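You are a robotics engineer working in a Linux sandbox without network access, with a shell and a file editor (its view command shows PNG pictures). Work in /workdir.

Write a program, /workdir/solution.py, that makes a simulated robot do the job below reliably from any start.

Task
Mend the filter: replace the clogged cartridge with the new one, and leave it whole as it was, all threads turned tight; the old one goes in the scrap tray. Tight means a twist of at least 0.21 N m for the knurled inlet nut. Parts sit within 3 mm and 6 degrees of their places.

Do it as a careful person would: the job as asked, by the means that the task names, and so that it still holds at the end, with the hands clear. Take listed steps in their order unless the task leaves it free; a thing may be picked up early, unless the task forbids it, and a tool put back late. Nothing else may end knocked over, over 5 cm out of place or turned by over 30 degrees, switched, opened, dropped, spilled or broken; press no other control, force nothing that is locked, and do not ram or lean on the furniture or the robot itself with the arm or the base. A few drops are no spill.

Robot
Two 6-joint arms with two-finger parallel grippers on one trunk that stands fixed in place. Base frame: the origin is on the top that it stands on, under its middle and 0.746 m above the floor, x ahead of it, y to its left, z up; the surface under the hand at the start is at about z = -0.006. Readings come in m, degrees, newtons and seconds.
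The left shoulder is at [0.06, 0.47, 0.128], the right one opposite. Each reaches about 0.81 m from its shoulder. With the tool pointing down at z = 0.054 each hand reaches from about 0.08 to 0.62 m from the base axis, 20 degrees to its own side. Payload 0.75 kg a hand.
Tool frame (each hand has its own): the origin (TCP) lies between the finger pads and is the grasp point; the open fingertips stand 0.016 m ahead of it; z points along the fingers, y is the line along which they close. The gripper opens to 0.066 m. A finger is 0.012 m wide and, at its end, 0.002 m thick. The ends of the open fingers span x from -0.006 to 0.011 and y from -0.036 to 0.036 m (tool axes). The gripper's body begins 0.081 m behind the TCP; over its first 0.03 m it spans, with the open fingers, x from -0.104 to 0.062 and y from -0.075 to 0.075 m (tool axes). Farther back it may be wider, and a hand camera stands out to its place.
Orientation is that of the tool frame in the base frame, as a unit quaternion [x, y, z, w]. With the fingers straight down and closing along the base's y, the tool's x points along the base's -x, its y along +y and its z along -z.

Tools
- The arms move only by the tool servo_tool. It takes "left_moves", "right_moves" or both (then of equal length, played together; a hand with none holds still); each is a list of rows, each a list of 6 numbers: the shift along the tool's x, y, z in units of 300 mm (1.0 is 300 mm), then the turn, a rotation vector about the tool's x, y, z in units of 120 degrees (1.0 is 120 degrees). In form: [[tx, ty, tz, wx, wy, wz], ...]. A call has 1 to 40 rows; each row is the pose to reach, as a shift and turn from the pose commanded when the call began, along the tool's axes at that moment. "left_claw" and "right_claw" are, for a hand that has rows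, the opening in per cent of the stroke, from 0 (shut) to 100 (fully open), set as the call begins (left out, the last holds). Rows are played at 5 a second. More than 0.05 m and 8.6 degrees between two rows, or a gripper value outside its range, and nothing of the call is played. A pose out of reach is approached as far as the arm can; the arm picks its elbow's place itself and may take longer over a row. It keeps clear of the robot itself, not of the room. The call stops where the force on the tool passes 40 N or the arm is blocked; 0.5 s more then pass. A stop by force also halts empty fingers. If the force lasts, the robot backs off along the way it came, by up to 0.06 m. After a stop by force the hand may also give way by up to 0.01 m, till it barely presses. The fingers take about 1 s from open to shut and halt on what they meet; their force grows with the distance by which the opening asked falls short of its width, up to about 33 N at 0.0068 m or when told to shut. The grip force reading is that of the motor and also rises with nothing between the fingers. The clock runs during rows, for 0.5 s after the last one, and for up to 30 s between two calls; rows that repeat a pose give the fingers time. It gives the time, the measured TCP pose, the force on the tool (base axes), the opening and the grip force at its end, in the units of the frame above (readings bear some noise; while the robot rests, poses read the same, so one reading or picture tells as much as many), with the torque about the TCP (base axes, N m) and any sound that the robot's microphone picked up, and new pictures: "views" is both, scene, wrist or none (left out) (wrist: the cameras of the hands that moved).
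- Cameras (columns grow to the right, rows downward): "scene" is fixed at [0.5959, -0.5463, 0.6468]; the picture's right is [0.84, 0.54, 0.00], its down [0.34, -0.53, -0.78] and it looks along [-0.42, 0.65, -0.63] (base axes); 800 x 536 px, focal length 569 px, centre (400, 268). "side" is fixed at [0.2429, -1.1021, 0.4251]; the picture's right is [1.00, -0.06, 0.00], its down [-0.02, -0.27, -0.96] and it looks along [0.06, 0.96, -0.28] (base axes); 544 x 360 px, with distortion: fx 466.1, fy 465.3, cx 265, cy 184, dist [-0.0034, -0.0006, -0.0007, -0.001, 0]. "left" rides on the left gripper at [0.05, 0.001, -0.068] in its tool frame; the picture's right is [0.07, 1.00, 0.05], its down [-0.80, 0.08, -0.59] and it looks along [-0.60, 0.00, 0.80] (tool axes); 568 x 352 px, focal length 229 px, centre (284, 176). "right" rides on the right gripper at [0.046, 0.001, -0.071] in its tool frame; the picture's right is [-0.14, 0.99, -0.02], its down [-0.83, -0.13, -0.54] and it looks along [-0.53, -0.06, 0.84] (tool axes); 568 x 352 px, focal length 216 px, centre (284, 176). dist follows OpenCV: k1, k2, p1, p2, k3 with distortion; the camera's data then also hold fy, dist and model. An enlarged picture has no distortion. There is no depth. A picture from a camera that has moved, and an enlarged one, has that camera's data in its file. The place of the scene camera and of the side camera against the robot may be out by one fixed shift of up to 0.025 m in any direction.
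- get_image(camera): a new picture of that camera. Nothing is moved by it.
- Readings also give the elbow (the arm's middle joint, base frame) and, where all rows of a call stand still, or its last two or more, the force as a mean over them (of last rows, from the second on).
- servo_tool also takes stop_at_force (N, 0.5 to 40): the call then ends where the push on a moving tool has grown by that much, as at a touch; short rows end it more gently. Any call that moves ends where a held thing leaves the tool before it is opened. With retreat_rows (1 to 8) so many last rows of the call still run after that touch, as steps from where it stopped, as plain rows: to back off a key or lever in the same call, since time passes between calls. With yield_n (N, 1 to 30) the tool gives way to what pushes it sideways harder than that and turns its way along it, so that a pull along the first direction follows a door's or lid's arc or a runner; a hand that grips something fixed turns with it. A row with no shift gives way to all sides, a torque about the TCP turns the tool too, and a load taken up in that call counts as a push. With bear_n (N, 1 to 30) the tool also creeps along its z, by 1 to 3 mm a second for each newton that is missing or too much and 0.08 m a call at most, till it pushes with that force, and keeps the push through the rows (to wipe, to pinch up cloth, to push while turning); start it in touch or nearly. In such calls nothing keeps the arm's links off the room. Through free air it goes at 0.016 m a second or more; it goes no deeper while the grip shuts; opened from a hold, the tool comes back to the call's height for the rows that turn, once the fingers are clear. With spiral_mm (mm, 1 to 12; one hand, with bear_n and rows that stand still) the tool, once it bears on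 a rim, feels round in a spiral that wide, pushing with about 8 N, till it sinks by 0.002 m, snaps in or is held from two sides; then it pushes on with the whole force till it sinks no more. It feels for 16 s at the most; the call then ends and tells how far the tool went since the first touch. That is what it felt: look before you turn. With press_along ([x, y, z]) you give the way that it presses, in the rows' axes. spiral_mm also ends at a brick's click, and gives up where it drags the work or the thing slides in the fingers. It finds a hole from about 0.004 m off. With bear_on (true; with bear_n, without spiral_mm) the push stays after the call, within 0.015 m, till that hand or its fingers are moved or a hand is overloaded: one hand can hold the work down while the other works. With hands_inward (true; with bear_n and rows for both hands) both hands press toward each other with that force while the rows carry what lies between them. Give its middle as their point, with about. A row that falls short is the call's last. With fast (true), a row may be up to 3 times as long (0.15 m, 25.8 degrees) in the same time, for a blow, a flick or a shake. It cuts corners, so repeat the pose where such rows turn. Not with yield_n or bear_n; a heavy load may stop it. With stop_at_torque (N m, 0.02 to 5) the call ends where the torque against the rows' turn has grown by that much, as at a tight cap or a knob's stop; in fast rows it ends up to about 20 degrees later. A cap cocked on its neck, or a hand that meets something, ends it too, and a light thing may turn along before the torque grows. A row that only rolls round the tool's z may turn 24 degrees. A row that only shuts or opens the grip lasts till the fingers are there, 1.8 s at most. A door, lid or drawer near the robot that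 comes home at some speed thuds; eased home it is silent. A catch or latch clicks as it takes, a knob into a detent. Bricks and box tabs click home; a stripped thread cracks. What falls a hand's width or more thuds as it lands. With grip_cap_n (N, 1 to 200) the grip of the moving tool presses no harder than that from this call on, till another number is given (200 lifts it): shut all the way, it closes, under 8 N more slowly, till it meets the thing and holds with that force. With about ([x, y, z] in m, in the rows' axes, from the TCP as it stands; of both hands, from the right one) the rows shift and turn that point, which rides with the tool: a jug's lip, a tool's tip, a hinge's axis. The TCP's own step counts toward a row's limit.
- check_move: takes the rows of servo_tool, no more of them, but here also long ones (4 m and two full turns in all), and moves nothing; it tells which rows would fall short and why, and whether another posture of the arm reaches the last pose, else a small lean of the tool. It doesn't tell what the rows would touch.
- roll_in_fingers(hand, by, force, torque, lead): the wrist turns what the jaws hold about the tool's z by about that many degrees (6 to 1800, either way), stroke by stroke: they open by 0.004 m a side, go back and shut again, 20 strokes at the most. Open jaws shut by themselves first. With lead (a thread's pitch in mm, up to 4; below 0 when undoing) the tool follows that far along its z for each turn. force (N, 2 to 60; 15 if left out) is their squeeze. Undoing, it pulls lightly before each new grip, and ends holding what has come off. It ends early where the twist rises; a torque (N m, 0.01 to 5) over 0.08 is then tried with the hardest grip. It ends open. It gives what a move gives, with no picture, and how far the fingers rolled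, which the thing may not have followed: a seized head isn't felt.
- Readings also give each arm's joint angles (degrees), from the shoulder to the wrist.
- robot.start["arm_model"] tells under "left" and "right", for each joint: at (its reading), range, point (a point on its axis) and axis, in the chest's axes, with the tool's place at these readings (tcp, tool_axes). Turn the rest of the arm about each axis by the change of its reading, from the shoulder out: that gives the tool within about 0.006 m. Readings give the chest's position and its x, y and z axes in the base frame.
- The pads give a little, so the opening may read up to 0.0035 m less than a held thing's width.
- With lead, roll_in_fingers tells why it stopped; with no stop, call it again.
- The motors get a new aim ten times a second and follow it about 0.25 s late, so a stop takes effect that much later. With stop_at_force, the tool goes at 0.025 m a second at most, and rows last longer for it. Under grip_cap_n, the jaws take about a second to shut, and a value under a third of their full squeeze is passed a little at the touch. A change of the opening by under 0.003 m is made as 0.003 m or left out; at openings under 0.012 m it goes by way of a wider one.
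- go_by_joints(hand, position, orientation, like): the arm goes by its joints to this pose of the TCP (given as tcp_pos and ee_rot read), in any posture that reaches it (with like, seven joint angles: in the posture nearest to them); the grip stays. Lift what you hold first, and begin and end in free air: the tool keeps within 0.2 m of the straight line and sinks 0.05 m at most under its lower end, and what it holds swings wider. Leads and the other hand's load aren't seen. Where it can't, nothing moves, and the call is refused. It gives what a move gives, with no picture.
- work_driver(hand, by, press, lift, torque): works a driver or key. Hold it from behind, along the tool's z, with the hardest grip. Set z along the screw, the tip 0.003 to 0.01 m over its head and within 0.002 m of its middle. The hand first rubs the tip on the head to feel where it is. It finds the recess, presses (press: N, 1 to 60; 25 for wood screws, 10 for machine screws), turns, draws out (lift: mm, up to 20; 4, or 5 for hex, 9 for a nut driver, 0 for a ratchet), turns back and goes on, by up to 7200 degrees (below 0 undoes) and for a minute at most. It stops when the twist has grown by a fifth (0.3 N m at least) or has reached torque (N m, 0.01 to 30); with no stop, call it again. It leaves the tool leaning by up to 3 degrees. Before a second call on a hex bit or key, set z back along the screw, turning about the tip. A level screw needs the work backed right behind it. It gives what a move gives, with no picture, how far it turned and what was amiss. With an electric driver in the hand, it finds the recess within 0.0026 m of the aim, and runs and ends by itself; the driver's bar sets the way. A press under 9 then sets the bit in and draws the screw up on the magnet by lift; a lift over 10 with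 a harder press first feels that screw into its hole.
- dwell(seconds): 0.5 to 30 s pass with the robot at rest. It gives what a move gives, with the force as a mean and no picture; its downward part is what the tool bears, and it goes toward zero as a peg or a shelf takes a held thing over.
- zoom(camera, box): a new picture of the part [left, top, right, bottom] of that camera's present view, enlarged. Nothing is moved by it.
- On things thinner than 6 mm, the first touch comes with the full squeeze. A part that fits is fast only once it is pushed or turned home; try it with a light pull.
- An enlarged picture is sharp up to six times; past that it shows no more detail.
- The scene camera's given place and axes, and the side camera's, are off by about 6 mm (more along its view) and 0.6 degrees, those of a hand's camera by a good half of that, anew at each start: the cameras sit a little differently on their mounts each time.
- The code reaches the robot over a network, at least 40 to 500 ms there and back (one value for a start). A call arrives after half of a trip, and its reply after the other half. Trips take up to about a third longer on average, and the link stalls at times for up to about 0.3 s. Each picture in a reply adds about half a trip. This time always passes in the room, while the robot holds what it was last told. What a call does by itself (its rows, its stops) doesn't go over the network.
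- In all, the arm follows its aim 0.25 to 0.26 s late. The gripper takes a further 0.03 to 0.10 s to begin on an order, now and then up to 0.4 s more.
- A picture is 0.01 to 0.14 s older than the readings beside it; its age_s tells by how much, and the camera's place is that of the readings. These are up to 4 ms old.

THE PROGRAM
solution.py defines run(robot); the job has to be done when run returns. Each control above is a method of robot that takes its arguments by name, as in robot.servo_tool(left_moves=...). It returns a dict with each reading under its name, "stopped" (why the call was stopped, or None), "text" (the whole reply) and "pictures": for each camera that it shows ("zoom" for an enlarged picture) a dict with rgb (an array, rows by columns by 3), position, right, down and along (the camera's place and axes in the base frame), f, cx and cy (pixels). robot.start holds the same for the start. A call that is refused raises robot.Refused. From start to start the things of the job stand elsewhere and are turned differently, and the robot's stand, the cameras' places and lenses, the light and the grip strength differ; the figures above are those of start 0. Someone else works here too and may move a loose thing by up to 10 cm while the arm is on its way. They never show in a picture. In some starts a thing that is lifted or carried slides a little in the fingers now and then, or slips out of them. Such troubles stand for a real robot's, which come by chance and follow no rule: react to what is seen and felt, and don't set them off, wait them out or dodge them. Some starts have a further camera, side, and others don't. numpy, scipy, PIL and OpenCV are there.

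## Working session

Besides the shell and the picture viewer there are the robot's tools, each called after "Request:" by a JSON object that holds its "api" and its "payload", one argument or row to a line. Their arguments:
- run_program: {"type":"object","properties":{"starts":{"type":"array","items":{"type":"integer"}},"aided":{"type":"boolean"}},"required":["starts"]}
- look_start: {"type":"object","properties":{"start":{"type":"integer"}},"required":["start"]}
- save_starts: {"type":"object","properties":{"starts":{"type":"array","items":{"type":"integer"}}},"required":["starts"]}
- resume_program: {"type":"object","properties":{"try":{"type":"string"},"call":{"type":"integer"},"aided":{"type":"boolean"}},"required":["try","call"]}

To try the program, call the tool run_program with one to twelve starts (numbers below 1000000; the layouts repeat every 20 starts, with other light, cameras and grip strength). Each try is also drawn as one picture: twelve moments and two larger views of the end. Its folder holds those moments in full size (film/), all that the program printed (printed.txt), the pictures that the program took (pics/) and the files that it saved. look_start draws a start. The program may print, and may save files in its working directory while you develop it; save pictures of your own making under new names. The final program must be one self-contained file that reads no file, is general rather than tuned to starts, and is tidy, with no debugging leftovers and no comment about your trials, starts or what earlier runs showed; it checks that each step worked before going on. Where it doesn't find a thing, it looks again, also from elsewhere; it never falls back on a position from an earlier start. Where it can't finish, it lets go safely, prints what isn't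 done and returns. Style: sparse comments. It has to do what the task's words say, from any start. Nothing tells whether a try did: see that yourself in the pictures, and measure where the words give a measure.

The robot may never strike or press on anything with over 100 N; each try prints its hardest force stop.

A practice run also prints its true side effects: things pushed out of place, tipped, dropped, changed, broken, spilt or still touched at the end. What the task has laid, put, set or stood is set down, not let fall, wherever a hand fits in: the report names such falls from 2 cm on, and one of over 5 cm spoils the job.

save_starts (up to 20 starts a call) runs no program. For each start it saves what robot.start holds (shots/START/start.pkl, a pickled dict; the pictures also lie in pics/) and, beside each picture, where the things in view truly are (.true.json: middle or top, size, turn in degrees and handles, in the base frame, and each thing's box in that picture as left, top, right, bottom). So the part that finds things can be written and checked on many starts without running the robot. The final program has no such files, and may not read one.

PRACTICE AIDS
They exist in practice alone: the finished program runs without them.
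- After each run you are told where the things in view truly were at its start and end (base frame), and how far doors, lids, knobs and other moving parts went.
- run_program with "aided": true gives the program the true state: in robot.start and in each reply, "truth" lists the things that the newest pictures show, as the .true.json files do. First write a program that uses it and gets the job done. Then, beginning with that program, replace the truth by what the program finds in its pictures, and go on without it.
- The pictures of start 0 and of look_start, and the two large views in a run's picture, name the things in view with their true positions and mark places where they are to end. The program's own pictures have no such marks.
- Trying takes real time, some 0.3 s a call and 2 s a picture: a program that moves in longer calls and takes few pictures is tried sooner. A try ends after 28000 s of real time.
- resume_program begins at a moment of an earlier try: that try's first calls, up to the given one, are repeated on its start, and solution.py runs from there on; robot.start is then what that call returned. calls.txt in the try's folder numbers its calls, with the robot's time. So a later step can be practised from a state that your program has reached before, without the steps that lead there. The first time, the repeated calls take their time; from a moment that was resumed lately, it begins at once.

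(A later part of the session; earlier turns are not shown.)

```bash
cd /workdir && wc -l src/*.py && cat src/a_vision.py
```

```text
  271 src/a_vision.py
  182 src/b_arm.py
  802 src/c_job.py
   72 src/z_debug.py
 1327 total
"""Replace the clogged cartridge of a shower filter and screw the filter shut again."""
import copy
from collections import namedtuple
from itertools import compress

import cv2
import numpy as np
from scipy.optimize import least_squares
from scipy.spatial.transform import Rotation

MM = 1e-3
DEG = np.pi / 180
UP = np.array([0.0, 0.0, 1.0])
FLAT = np.array([1.0, 1.0, 0.0])
DOWN = np.diag([-1.0, 1.0, -1.0])
norm = np.linalg.norm


class Failure(Exception):
    """The job cannot go on."""


class Retry(Exception):
    """A step went amiss and may be tried again after another look."""


def unit(v):
    return v / (norm(v, axis=-1, keepdims=True) + 1e-12)


def rot(vector):
    return Rotation.from_rotvec(vector).as_matrix()


def rotvec(matrix):
    return Rotation.from_matrix(matrix).as_rotvec()


def across(v):
    """Two unit vectors square to v and to each other."""
    a = unit(np.cross(v, np.eye(3)[np.argmin(np.abs(v))]))
    return np.array([a, np.cross(unit(v), a)])


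def gap(a, b):
    return norm((np.asarray(a) - b)[..., :2], axis=-1)


def square(half, step):
    g = np.arange(-round(half / step), round(half / step) + 1) * step
    return np.stack(np.meshgrid(g, g, [0.0]), -1)[:, :, 0]


def circle(centre, radius, axis):
    a = np.linspace(0, 2 * np.pi, 24, endpoint=False)
    return centre + radius * np.c_[np.cos(a), np.sin(a)] @ across(axis)


def angle(a, b):
    return np.arctan2(norm(np.cross(a, b)), a @ b)


def turn_onto(a, b):
    """The shortest rotation vector that takes direction a to b."""
    return unit(np.cross(a, b) + 1e-9 * across(a)[0]) * angle(a, b)


def excess(value, limit, scale):
    return (np.maximum(value - limit, 0) / scale) ** 2


# ---------------------------------------------------------------- seeing

Fit = namedtuple("Fit", "score top axis")
STAGES = ((0.04, 0.08), (0.02, 0.12), (0.009, 0.25))  # blur per radius, knee


def best_of(fits):
    return max(fits, key=lambda fit: fit.score)


class Shape:
    """A turned part in mm below the middle of its top: solids (r, from, to), marks (r, depth)."""

    def __init__(self, solids, marks, scale=1.0):
        self.solids = np.array(solids, float) * MM * scale
        ends = [(r, d) for r, *depths in solids for d in depths]
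        self.rings = np.array(ends + marks, float) * MM * scale
        self.radius = self.solids[:, 0].max()
        self.height = self.solids[:, 2].max()

    def middle(self, top, axis):
        return top - self.height / 2 * axis

    def hang(self, axis):
        """How far the lowest point lies under the middle of the top."""
        return (self.rings @ [gap(axis, 0), axis[2]]).max()

    def outline(self, eye, axis, count):
        """Points and tangents of the edges that show from eye, taken from the top's middle."""
        frame = np.vstack([across(axis), axis])
        eye = frame @ eye
        facing = np.arctan2(eye[1], eye[0])
        points, tangents = [], []
        for r, depth in self.rings:
            a = np.linspace(0, 2 * np.pi, int(count * np.sqrt(r / self.radius)), endpoint=False)
            points.append(np.c_[r * np.cos(a), r * np.sin(a), 0 * a - depth])
            tangents.append(np.c_[-np.sin(a), np.cos(a), 0 * a])
        for r, start, end in self.solids:
            if norm(eye[:2]) > 1.2 * r:
                seen = (end - start) * norm(unit(eye)[:2])
                z = np.linspace(start, end, int(count * seen / self.radius / 6) + 3)[1:-1]
                for a in facing + np.array([-1, 1]) * np.arccos(r / norm(eye[:2])):
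                    points.append([r * np.cos(a), r * np.sin(a), 0] - z[:, None] * UP)
                    tangents.append(np.tile(UP, (len(z), 1)))
        points, tangents = np.vstack(points), np.vstack(tangents)
        sight = points + np.geomspace(0.5 * MM, 0.12, 28)[:, None, None] * unit(eye - points)
        off_axis, depth = norm(sight[..., :2], axis=-1), -sight[..., 2]
        shows = np.ones(len(points), bool)
        for r, start, end in self.solids:
            inside = (depth > start + 1.1 * MM) & (depth < end - 1.1 * MM)
            shows &= ~(inside & (off_axis < r - 0.02 * MM)).any(0)
        return points[shows] @ frame, tangents[shows] @ frame


def shapes(scale):
    nut = [(9.85, 0.4, 13), (15.8, 13.3, 26)], [(6.2, 0)]
    return {
        "nut": Shape(*nut, scale),
        "cartridge": Shape([(21.5, 0, 23)], [(6.3, 1), (6.3, 22)], scale),
        "shell": Shape([(27.5, 2, 81)], [(25.4, 0), (6, 0), (27.5, 63), (27.5, 67)], scale),
        "filter": Shape(nut[0] + [(27.5, 28, 107)], nut[1] + [(25.4, 26), (27.5, 89), (27.5, 93)], scale),
    }


class View:
    """A picture and the place that it was taken from."""

    def __init__(self, picture):
        self.picture = picture
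        self.log = np.log(np.asarray(picture["rgb"], np.float32) + 12)
        self.f = picture["f"]
        self.centre = np.array([picture["cx"], picture["cy"]]) - 0.5
        self.pos = np.array(picture["position"], float)
        axes = np.stack([picture["right"], picture["down"], picture["along"]], 1)
        self.axes = Rotation.from_matrix(axes).as_matrix()
        self.fields = {}
        self.mask = np.float32(1)

    def pixel(self, points):
        local = (points - self.pos).astype(np.float32) @ self.axes.astype(np.float32)
        return local[..., :2] * (self.f / np.maximum(local[..., 2:], MM)) + self.centre.astype(np.float32)

    def sample(self, image, points, outside=0.0):
        """Values of image at a 2-D array of points in the room."""
        return cv2.remap(image, self.pixel(points).astype(np.float32), None, cv2.INTER_LINEAR,
                         borderValue=(outside,) * 3)

    def edges(self, sigma, knee):
        """Edge directions as doubled angles, their strength saturating at the knee."""
        sigma = 1.3 ** round(np.log(max(sigma, 1.0)) / np.log(1.3))
        if (sigma, knee) not in self.fields:
            image = cv2.GaussianBlur(2 * self.log - self.log.mean(2, keepdims=True), (0, 0), sigma)
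            gx, gy = (cv2.Sobel(image, cv2.CV_32F, i, 1 - i, scale=0.31 * sigma) for i in (1, 0))
            xx, xy, yy = (gx * gx).mean(2), (gx * gy).mean(2), (gy * gy).mean(2)
            size = np.sqrt(xx + yy)[..., None] + 1e-6
            self.fields[sigma, knee] = self.mask * np.dstack([yy - xx, -2 * xy]) / (size * (size + knee))
        return self.fields[sigma, knee]

    def support(self, outlines, tangents, blur, knee):
        """How well each point of many like outlines lies on an edge (-1 to 1), and the points' weights."""
        mean = outlines.mean(0)
        strokes = self.pixel(mean + MM * tangents) - self.pixel(mean - MM * tangents)
        tx, ty = unit(strokes).T
        depth = max((mean.mean(0) - self.pos) @ self.axes[:, 2], 0.04)
        found = self.sample(self.edges(blur * self.f / depth, knee), outlines)
        return found[..., 0] * (tx * tx - ty * ty) + found[..., 1] * (2 * tx * ty), norm(strokes, axis=1) + 1e-6

    def match(self, outlines, tangents, blur, knee=0.08):
        support, weights = self.support(outlines, tangents, blur, knee)
        return support @ weights / weights.sum()

    def weaker_half(self, shape, fit):
        """The support for the worse half of an outline: chance likenesses show on one or two sides only."""
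        points, tangents = shape.outline(self.pos - fit.top, fit.axis, 72)
        support = self.support((fit.top + points)[None], tangents, 0.4 * MM, 0.08)[0][0]
        pixels = self.pixel(fit.top + points)
        sector = (np.arctan2(*(pixels - (pixels.max(0) + pixels.min(0)) / 2).T) // (np.pi / 4)).astype(int) % 8
        return np.sort(np.bincount(sector, support, 8) / np.maximum(np.bincount(sector, None, 8), 1))[:4].mean()

    def since(self, earlier):
        """This picture with only those edges that are new since an earlier one from the same place."""
        change = cv2.GaussianBlur(self.log - earlier.log, (0, 0), 1.5)
        changed = np.abs(change - np.median(change, (0, 1))).max(2) > 0.12
        view = copy.copy(self)
        view.fields, view.mask = {}, cv2.dilate(np.float32(changed), np.ones((9, 9)))[..., None]
        return view

    def scan(self, shape, tiles, axis=UP, count=1):
        """The best places for a part's top within level tiles 40 mm wide."""
        grid = square(20 * MM, 2 * MM).reshape(-1, 3)
        found = []
        for tile in tiles.reshape(-1, 3):
            if self.mask.ndim and not self.sample(self.mask, shape.middle(tile, axis) + grid[None]).any():
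                continue
            points, tangents = shape.outline(self.pos - tile, axis, 28)
            scores = self.match((tile + grid)[:, None] + points, tangents, 1.2 * MM)
            found.append((scores.max(), tile + grid[scores.argmax()]))
        best = []
        for score, top in sorted(found, key=lambda f: -f[0]):
            if len(best) < count and all(gap(top, other) > shape.radius for _, other in best):
                best.append((score, top))
        return best

    def refine(self, shape, top, axis, hinges, stages):
        random = np.random.default_rng(0)
        hinges = np.reshape(hinges, (-1, 3))
        for share, knee in stages:
            blur, ray = share * shape.radius, top - self.pos
            shifts = np.vstack([across(ray), 0.5 * ray / shape.radius])
            points, tangents = shape.outline(-ray, axis, 72)
            mean = np.zeros(3 + len(hinges))
            spread = np.eye(len(mean)) * (1.6 * blur) ** 2
            for _ in range(6):
                trial = random.multivariate_normal(mean, spread, 200)
                turns = rot(trial[:, 3:] @ hinges / shape.radius)
                outlines = (top + trial[:, :3] @ shifts)[:, None] + points @ turns.transpose(0, 2, 1)
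                strayed = (trial[:, 2:] ** 2).sum(1) / (20 * blur) ** 2
                best = trial[np.argsort(strayed - self.match(outlines, tangents, blur, knee))[:24]]
                spread = (best - mean).T @ (best - mean) / len(best)
                mean = best.mean(0)
            top, axis = top + mean[:3] @ shifts, rot(mean[3:] @ hinges / shape.radius) @ axis
        points, tangents = shape.outline(self.pos - top, axis, 72)
        return Fit(self.match((top + points)[None], tangents, 0.4 * MM)[0], top, axis)

    def fit(self, shape, top, axis=UP, hinges=()):
        """Refine a part's place, and its tilt about the hinges."""
        return best_of(self.refine(shape, top, axis, hinges, STAGES[first:]) for first in (0, 1))

    def locate(self, shape, near, within, axis=UP, hinges=()):
        tiles = near + square(within - 20 * MM, 40 * MM)
        starts = [top for _, top in self.scan(shape, tiles, axis, 2)]
        return best_of(self.fit(shape, top, axis, hinges) for top in starts + [near])

    def colours(self, centre, radius, axis=UP):
        """Log colours round a circle."""
        return self.sample(self.log, circle(centre, radius, axis)[None], np.nan)[0]

    def cartridge_colour(self, shape, top, axis):
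        toward = unit(self.pos - top)
        if abs(toward @ axis) > 0.3:
            face = top if toward @ axis > 0 else top - shape.height * axis
            own = self.colours(face, 0.7 * shape.radius, axis)
        else:
            own = self.colours(top - shape.height / 2 * axis, 0.4 * shape.height, toward)
        red, green, blue = np.nanmedian(own, 0)
        if red - green < -0.3:
            return "mineral"
        if red - blue > 0.6:
            return "clogged"
        return "carbon" if green - np.percentile(self.log[::4, ::4, 1], 80) < -0.45 else "new"

    def redness(self):
        return self.log[..., 0] - self.log[..., 1]

    def plain_reach(self, grid, step):
        """For each point of a level grid, how far the surface looks bare round it."""
        surface = self.sample(cv2.GaussianBlur(self.log, (0, 0), 1.2), grid)
        slope = np.hypot(*np.gradient(surface, axis=(0, 1))).max(2)
        lit = surface.mean(2) > np.percentile(self.log.mean(2), 70) - 0.6
        return cv2.distanceTransform(np.uint8((slope < 0.05) & lit), cv2.DIST_L2, 5) * step
```

```bash
cd /workdir && cat src/b_arm.py && cat src/z_debug.py && cat build.sh
```

```text
class Camera:
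    def __init__(self, robot, name, arm=None):
        self.robot, self.name, self.arm = robot, name, arm
        self.shift = np.zeros(3)
        self.whole = self.first = None

    def develop(self, picture):
        view = View(picture)
        view.camera = self
        view.pos = view.pos + self.shift
        if self.arm:
            tcp, axes = self.arm.pose(self.arm.read)
            view.joints, view.mount = self.arm.read, ((view.pos - tcp) @ axes, axes.T @ view.axes)
            self.arm.place_view(view)
        return view

    def look(self):
        self.whole = self.develop(self.robot.get_image(camera=self.name)["pictures"][self.name])
        return self.whole

    def zoom(self, centre, radius):
        """An enlarged picture of a ball of the room."""
        frame = copy.copy(self.whole or self.look())
        if self.arm:
            frame.joints = self.arm.read
            self.arm.place_view(frame)
        rim = frame.pixel(circle(centre, radius, centre - frame.pos))
        size = np.array(frame.log.shape[1::-1])
        low = np.clip(rim.min(0), 0, size - 40)
        box = [int(v) for v in np.r_[low, np.clip(rim.max(0), low + 40, size)]]
        return self.develop(self.robot.zoom(camera=self.name, box=box)["pictures"]["zoom"])


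# ---------------------------------------------------------------- moving

STROKE = 0.066
TIP = 0.016
# How far each joint's command must lie beyond its goal when it turns down, and up.
LAG = np.array([[-0.12, 0, -1.1, -0.12, -0.25, -0.2], [0.12, -0.1, -0.2, 0.12, 0.25, 0.2]]) * DEG
LAG_PER_REACH = np.array([[0, -3.5, 0, 0, 0, 0], [0] * 6]) * DEG
# Likely size of the errors in the six joint readings and in the hand camera's place and aim.
DOUBT = np.r_[0.01, 0.015, 0.015, 0.06, 0.06, 0.06, [3 * MM] * 3, [0.006] * 3]
FLANGE = rot([0, np.pi / 2, 0])


class Arm:
    """Joints: waist, shoulder, elbow, forearm roll, wrist pitch, tool roll; all zero when stretched ahead."""

    def __init__(self, robot, side):
        self.robot, self.side = robot, side
        model = robot.start["arm_model"][side]
        points = np.array(model["point"] + [model["tcp"]])[[1, 3, 5, 7]]
        self.shoulder = points[0] + robot.start["chest position"]
        self.links = norm(np.diff(points, axis=0), axis=1)
        self.camera = Camera(robot, side, self)
        self.errors = np.zeros(12)
        self.calibrated = self.parked = False
        self.held = None
        self.rising = np.zeros(6, int)
        self.note(robot.start)
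        self.rebase()

    def pose(self, q):
        q = np.asarray(q)
        upper = Rotation.from_euler("ZY", q[..., :2])
        fore = upper * Rotation.from_rotvec(q[..., 2:3] * [0, 1, 0])
        hand = fore * Rotation.from_euler("XYX", q[..., 3:])
        tcp = sum(link.apply([length, 0, 0]) for link, length in zip((upper, fore, hand), self.links))
        return self.shoulder + tcp, hand.as_matrix() @ FLANGE

    def wrist(self, tcp, axes):
        return tcp - self.links[2] * axes[..., 2] - self.shoulder

    def joints(self, tcp, axes):
        w, (upper, fore, _) = self.wrist(tcp, axes), self.links
        waist = np.arctan2(w[..., 1], w[..., 0])
        elbow = np.arccos(np.clip(((w * w).sum(-1) - upper ** 2 - fore ** 2) / (2 * upper * fore), -1, 0.98))
        lift = np.arctan2(w[..., 2], gap(w, 0)) + np.arctan2(fore * np.sin(elbow), upper + fore * np.cos(elbow))
        forearm = Rotation.from_euler("ZY", np.stack([waist, elbow - lift], -1))
        rest = (forearm.inv() * Rotation.from_matrix(axes @ FLANGE.T)).as_euler("XYX")
        return np.concatenate([np.stack([waist, -lift, elbow], -1), rest], -1)

    def strain(self, tcp, axes):
        """Zero for a pose well within reach; over about 10 for one that cannot be taken."""
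        q = self.joints(tcp, axes) / DEG
        return (excess(norm(self.wrist(tcp, axes), axis=-1), 0.578, 6 * MM) + excess(q[..., 2], 140, 3)
                + excess(abs(q[..., 3]), 80, 10) + excess(abs(q[..., 4] - 70), 45, 2)
                + excess(abs(q[..., 5]), 155, 4))

    def reading(self, name):
        return self.reply[f"{self.side}_{name}"]

    def note(self, reply):
        self.reply = reply
        self.read = self.joints(np.array(self.reading("tcp_pos")),
                                Rotation.from_quat(self.reading("ee_rot")).as_matrix())
        self.q = self.read + self.errors[:6]
        self.tcp, self.axes = self.pose(self.q)
        self.width = self.reading("gripper_width")

    def aim(self, read):
        """The command that brings the joints to these readings, given the way each is turning."""
        reach = self.links[:2] @ np.cos(np.cumsum(read[1:3]))
        return self.pose(read + (self.lag + reach * LAG_PER_REACH)[self.rising, range(6)])

    def rebase(self):
        """After a stop the command lies wherever the tool got to."""
        self.lag = LAG.copy()
        self.command = self.aim(self.read)

    def place_view(self, view):
        tcp, axes = self.pose(view.joints + self.errors[:6])
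        view.pos = tcp + axes @ (view.mount[0] + self.errors[6:9])
        view.axes = axes @ view.mount[1] @ rot(self.errors[9:])

    def send(self, poses, claw=None, **options):
        """Play commanded poses; tells whether they were cut short."""
        if claw is not None:
            options[f"{self.side}_claw"] = float(np.clip(100 * claw / STROKE, 0, 100))
        cut = False
        while poses and not cut:
            (origin, frame), batch, poses = self.command, poses[:40], poses[40:]
            rows = [np.r_[(p - origin) @ frame / 0.3, rotvec(frame.T @ a) / (120 * DEG)].tolist() for p, a in batch]
            self.note(self.robot.servo_tool(**{f"{self.side}_moves": rows}, **options))
            self.command = batch[-1]
            cut = bool(self.reply["stopped"]) or "out of reach" in self.reply["text"]
        if cut:
            self.rebase()
        if self.held and ("left the tool" in self.reply["text"] or self.width < 0.012):
            part, self.held = self.held, None
            part.lost = True
            raise Retry(f"the {part} slipped out of the fingers")
        return cut

    def follow(self, path, free=True, **options):
        """Go through true joint angles, leading each joint by its lag, which free moves refine."""
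        poses, turned = [self.command], self.q
        for q in path:
            moving = abs(q - turned) > 0.04 * DEG
            self.rising = np.where(moving, q > turned, self.rising)
            turned = np.where(moving, q, turned)
            (p0, a0), (p1, a1) = poses[-1], self.aim(q - self.errors[:6])
            turn = rotvec(a0.T @ a1)
            rows = int(max(norm(p1 - p0) / 0.048, norm(turn) / (8.3 * DEG))) + 1
            poses += [(p0 + t * (p1 - p0), a0 @ rot(t * turn)) for t in np.linspace(0, 1, rows + 1)[1:]]
        cut = self.send(poses[1:] + poses[-1:], **options)
        if free and not cut:
            short = np.clip(path[-1] - self.q, -1.5 * DEG, 1.5 * DEG)
            self.lag += 0.35 * short
            self.lag[self.rising, range(6)] += 0.45 * short
        return cut

    def line(self, tcp, axes=None, step=0.02, **options):
        turn = np.zeros(3) if axes is None else rotvec(self.axes.T @ axes)
        rows = int(max(norm(tcp - self.tcp) / step, norm(turn) / (6 * DEG))) + 1
        t = np.linspace(0, 1, rows + 1)[1:, None]
        return self.follow(self.joints(self.tcp + t * (tcp - self.tcp), self.axes @ rot(t * turn)), **options)

    def feel(self, tcp, axes=None, force=5, step=1.5 * MM):
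        """Creep toward tcp; tells whether something was met."""
        return self.line(tcp, axes, step, free=False, stop_at_force=force)

    def settle(self, tcp, axes, tolerance=0.6 * MM):
        """Come down onto a pose in free air by short steps, correcting as it goes."""
        for above in np.array([6, 4, 2.5, 1.2, 0, 0, 0]) * MM:
            self.line(tcp + above * UP, axes)
            if above < 5 * MM and gap(self.tcp, tcp) < tolerance:
                return

    def roll(self, turn, rise=0.0, step=20 * DEG, **options):
        """Turn about the tool's axis; positive is clockwise seen from above."""
        tcp, axes = self.command
        shares = np.linspace(0, 1, int(np.ceil(abs(turn) / step)) + 1)[1:]
        return self.send([(tcp + t * rise * UP, axes @ rot(t * turn * UP)) for t in shares], **options)

    def claw(self, opening):
        for _ in range(3):
            self.send([self.command] * 2, claw=opening)
            if abs(self.width - min(opening, STROKE)) < 3 * MM or (not opening and self.reading("grip_force") > 15):
                return


# ======== dev only
import pickle, traceback, time
np.set_printoptions(precision=1, suppress=True, linewidth=220)
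_D = dict(views=[], calls=[], n=0, truth={}, clock=0, depth=0)
def _p(*a): print(f"[{_D['n']:3d} {_D['clock']:5.0f}]" + ' ' * _D['depth'], *a)
class _Robot:
    def __init__(s, r): s.r = r; s.start = r.start; s.Refused = r.Refused
    def __getattr__(s, k):
        def f(**a):
            r = getattr(s.r, k)(**a); _D['n'] += 1; _D['clock'] = r.get('clock', _D['clock'])
            if r.get('pictures'): _D['truth'] = {t['name']: t for t in r.get('truth', [])}
            if k == 'servo_tool':
                sd = 'left' if 'left_moves' in a else 'right'
                _D['calls'].append((_D['n'], sd, {x: y for x, y in a.items()}, {x: y for x, y in r.items() if x not in ('pictures', 'truth')}))
                ex = [l[:110] for l in r['text'].split('\n') if not l.startswith(('left', 'right', 'clock', 'chest')) and 'as much as was asked' not in l]
                if ex: _p('  !', ex)
            return r
        return f
def _wrap(cls, name, post=None, pre=None):
    o = getattr(cls, name)
    def f(s, *a, **k):
        if pre: pre(s, *a, **k)
        _D['depth'] += 1
        try: r = o(s, *a, **k)
        finally: _D['depth'] -= 1
        if post: post(s, r, *a, **k)
        return r
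    setattr(cls, name, f)
def _tr(part):
    for n, t in _D['truth'].items():
        if str(part) in n and 'centre' in t:
            return np.array([*t['centre'][:2], t['foot_top_z'][1]]), t['tilt']
    return None, None
def _dev(s, v, pic):
    v.rec = dict(n=_D['n'], cam=s.name, pic={k: x for k, x in pic.items() if k != 'rgb'}, png=cv2.imencode('.png', np.asarray(pic['rgb']))[1], pos=v.pos, axes=v.axes, truth=_D['truth'], fits=[], scale=_D['job'].scale,
                 tool=(s.arm.tcp, s.arm.axes) if s.arm else None, held=str(s.arm.held) if s.arm else None, joints=getattr(v, 'joints', None), mount=getattr(v, 'mount', None))
    _D['views'].append(v.rec)
_wrap(Camera, 'develop', _dev)
def _fit(v, r, shape, *a, **k): v.rec['fits'].append((shape.solids, shape.rings, tuple(r), v.pos, v.axes)); _D['fit'] = r
_wrap(View, 'fit', _fit)
def _loc(v, r, shape, near, *a, **k): _fit(v, r, shape); _p(f'locate {v.camera.name} r{shape.radius*1e3:.0f} score {r.score:.2f}', r.top * 1e3, 'd', (r.top - near) * 1e3, 'tilt', r.axis[:2] / DEG)
_wrap(View, 'locate', _loc)
def _col(v, r, shape, top, axis):
    c = np.nanmedian(v.colours(top, .7 * shape.radius, axis), 0); _p(f'colour {r} rg {c[0]-c[1]:.2f} rb {c[0]-c[2]:.2f} lum {c[1]-np.percentile(v.log[::4, ::4, 1], 80):.2f}')
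_wrap(View, 'cartridge_colour', _col)
def _sight(j, r, arm, part, *a, **k):
    t, tilt = _tr(part); _p('sight', part, r, part.top * 1e3, '' if t is None else f'TRUE err {(part.top - t) * 1e3} tilt {tilt}')
_wrap(Job, 'sight', _sight)
def _grip(j, r, arm):
    p = arm.held; t, tilt = _tr(p); _p('grip', p, f"{_D['fit'].score:.2f}", p.grip[0] * 1e3, p.grip[1][:2] / DEG, 'w', arm.width, 'top-foot', (r - j.foot) * 1e3, '' if t is None else f'TRUE err {(r - t) * 1e3} tilt {tilt}')
_wrap(Job, 'check_grip', _grip)
_wrap(Arm, 'feel', lambda a, r, tcp, *x, **k: _p('feel', r, 'left', (a.tcp - tcp) * 1e3, 'F', a.reading('contact_force')))
_wrap(Arm, 'settle', lambda a, r, tcp, axes, *x, **k: _p('settle', (a.tcp - tcp) * 1e3, 'rot', rotvec(a.axes @ axes.T) / DEG, 'calls', _D['n'] - _D['n0']), lambda a, *x, **k: _D.update(n0=_D['n']))
_wrap(Arm, 'roll', lambda a, r, turn, *x, **k: a.width < .04 and _p(f'roll {turn/DEG:.0f}', r, (a.tcp - _D['job'].foot) * 1e3, f'q {a.q[5]/DEG:.1f} F', a.reading('contact_force'), 'Tz', a.reading('ft_torque')[2], 'w', a.width, a.reading('grip_force')))
_wrap(Job, 'solve', lambda j, r, arm, s, *a: len(s) > 7 and _p('solve', len(s), r[0] * 1e3, f'k {r[1]:.4f}', arm.errors[:6] / DEG, arm.errors[6:9] * 1e3, 'res', np.array([norm(np.cross(unit(x), (r[0] - v.pos) @ v.axes)) for v, x in s]) * 1e3))
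_wrap(Job, 'measure_filter', lambda j, r, *a: _p('FILTER foot', j.foot * 1e3, f'k {j.scale:.4f} nut slack {(j.nut.top[2]-j.seat(j.nut)[2])*1e3:.1f}', [(n, t['centre'], t['foot_top_z']) for n, t in _D['truth'].items() if 'nut' in n or 'shell' in n]))
_wrap(Job, 'tray_in', lambda j, r, v: _p('tray_in', v.camera.name, None if r is None else r * 1e3, _D['truth'].get('scrap tray', {}).get('centre')))
_wrap(Job, 'free_spot', lambda j, r, *a: _p('spot', r * 1e3, 'bare', j.bare.ravel()[gap(TABLE, r).argmin()].round(3)))
_wrap(Job, 'plan_grip', lambda j, r, arm, *a: _p('plan', arm.side, r[0] * 1e3, 'q', arm.joints(*r) / DEG, f'lean {angle(r[1][:, 2], -UP)/DEG:.0f}'))
_wrap(Job, 'survey', lambda j, r: (_p('shifts', [c.shift * 1e3 for c in j.fixed]), _D.update(bare=j.bare.copy())))
for _n in ('step', 'search', 'recover', 'calibrate', 'unscrew', 'screw_on', 'thread_on', 'set_down', 'bin'):
    _wrap(Job, _n, None, lambda j, *a, _n=_n, **k: _p(_n.upper(), *[x.side if isinstance(x, Arm) else x * 1e3 if isinstance(x, np.ndarray) else str(x) for x in a]))
_wrap(Job, '__init__', lambda j, *a: _D.update(job=j))
_run = run
def run(robot):
    t0 = time.process_time()
    try: _run(_Robot(robot))
    except Exception: print(traceback.format_exc())
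    _p('cpu', round(time.process_time() - t0), 'pictures', len(_D['views']))
    pickle.dump({k: _D.get(k) for k in ('views', 'calls', 'bare')}, open('dbg.pkl', 'wb'))
cd /workdir; cat src/a_vision.py src/b_arm.py src/c_job.py > clean.py
if [ "$1" = clean ]; then cp clean.py solution.py; else cat clean.py src/z_debug.py $1 > solution.py; fi; python3 -c "import solution"
```

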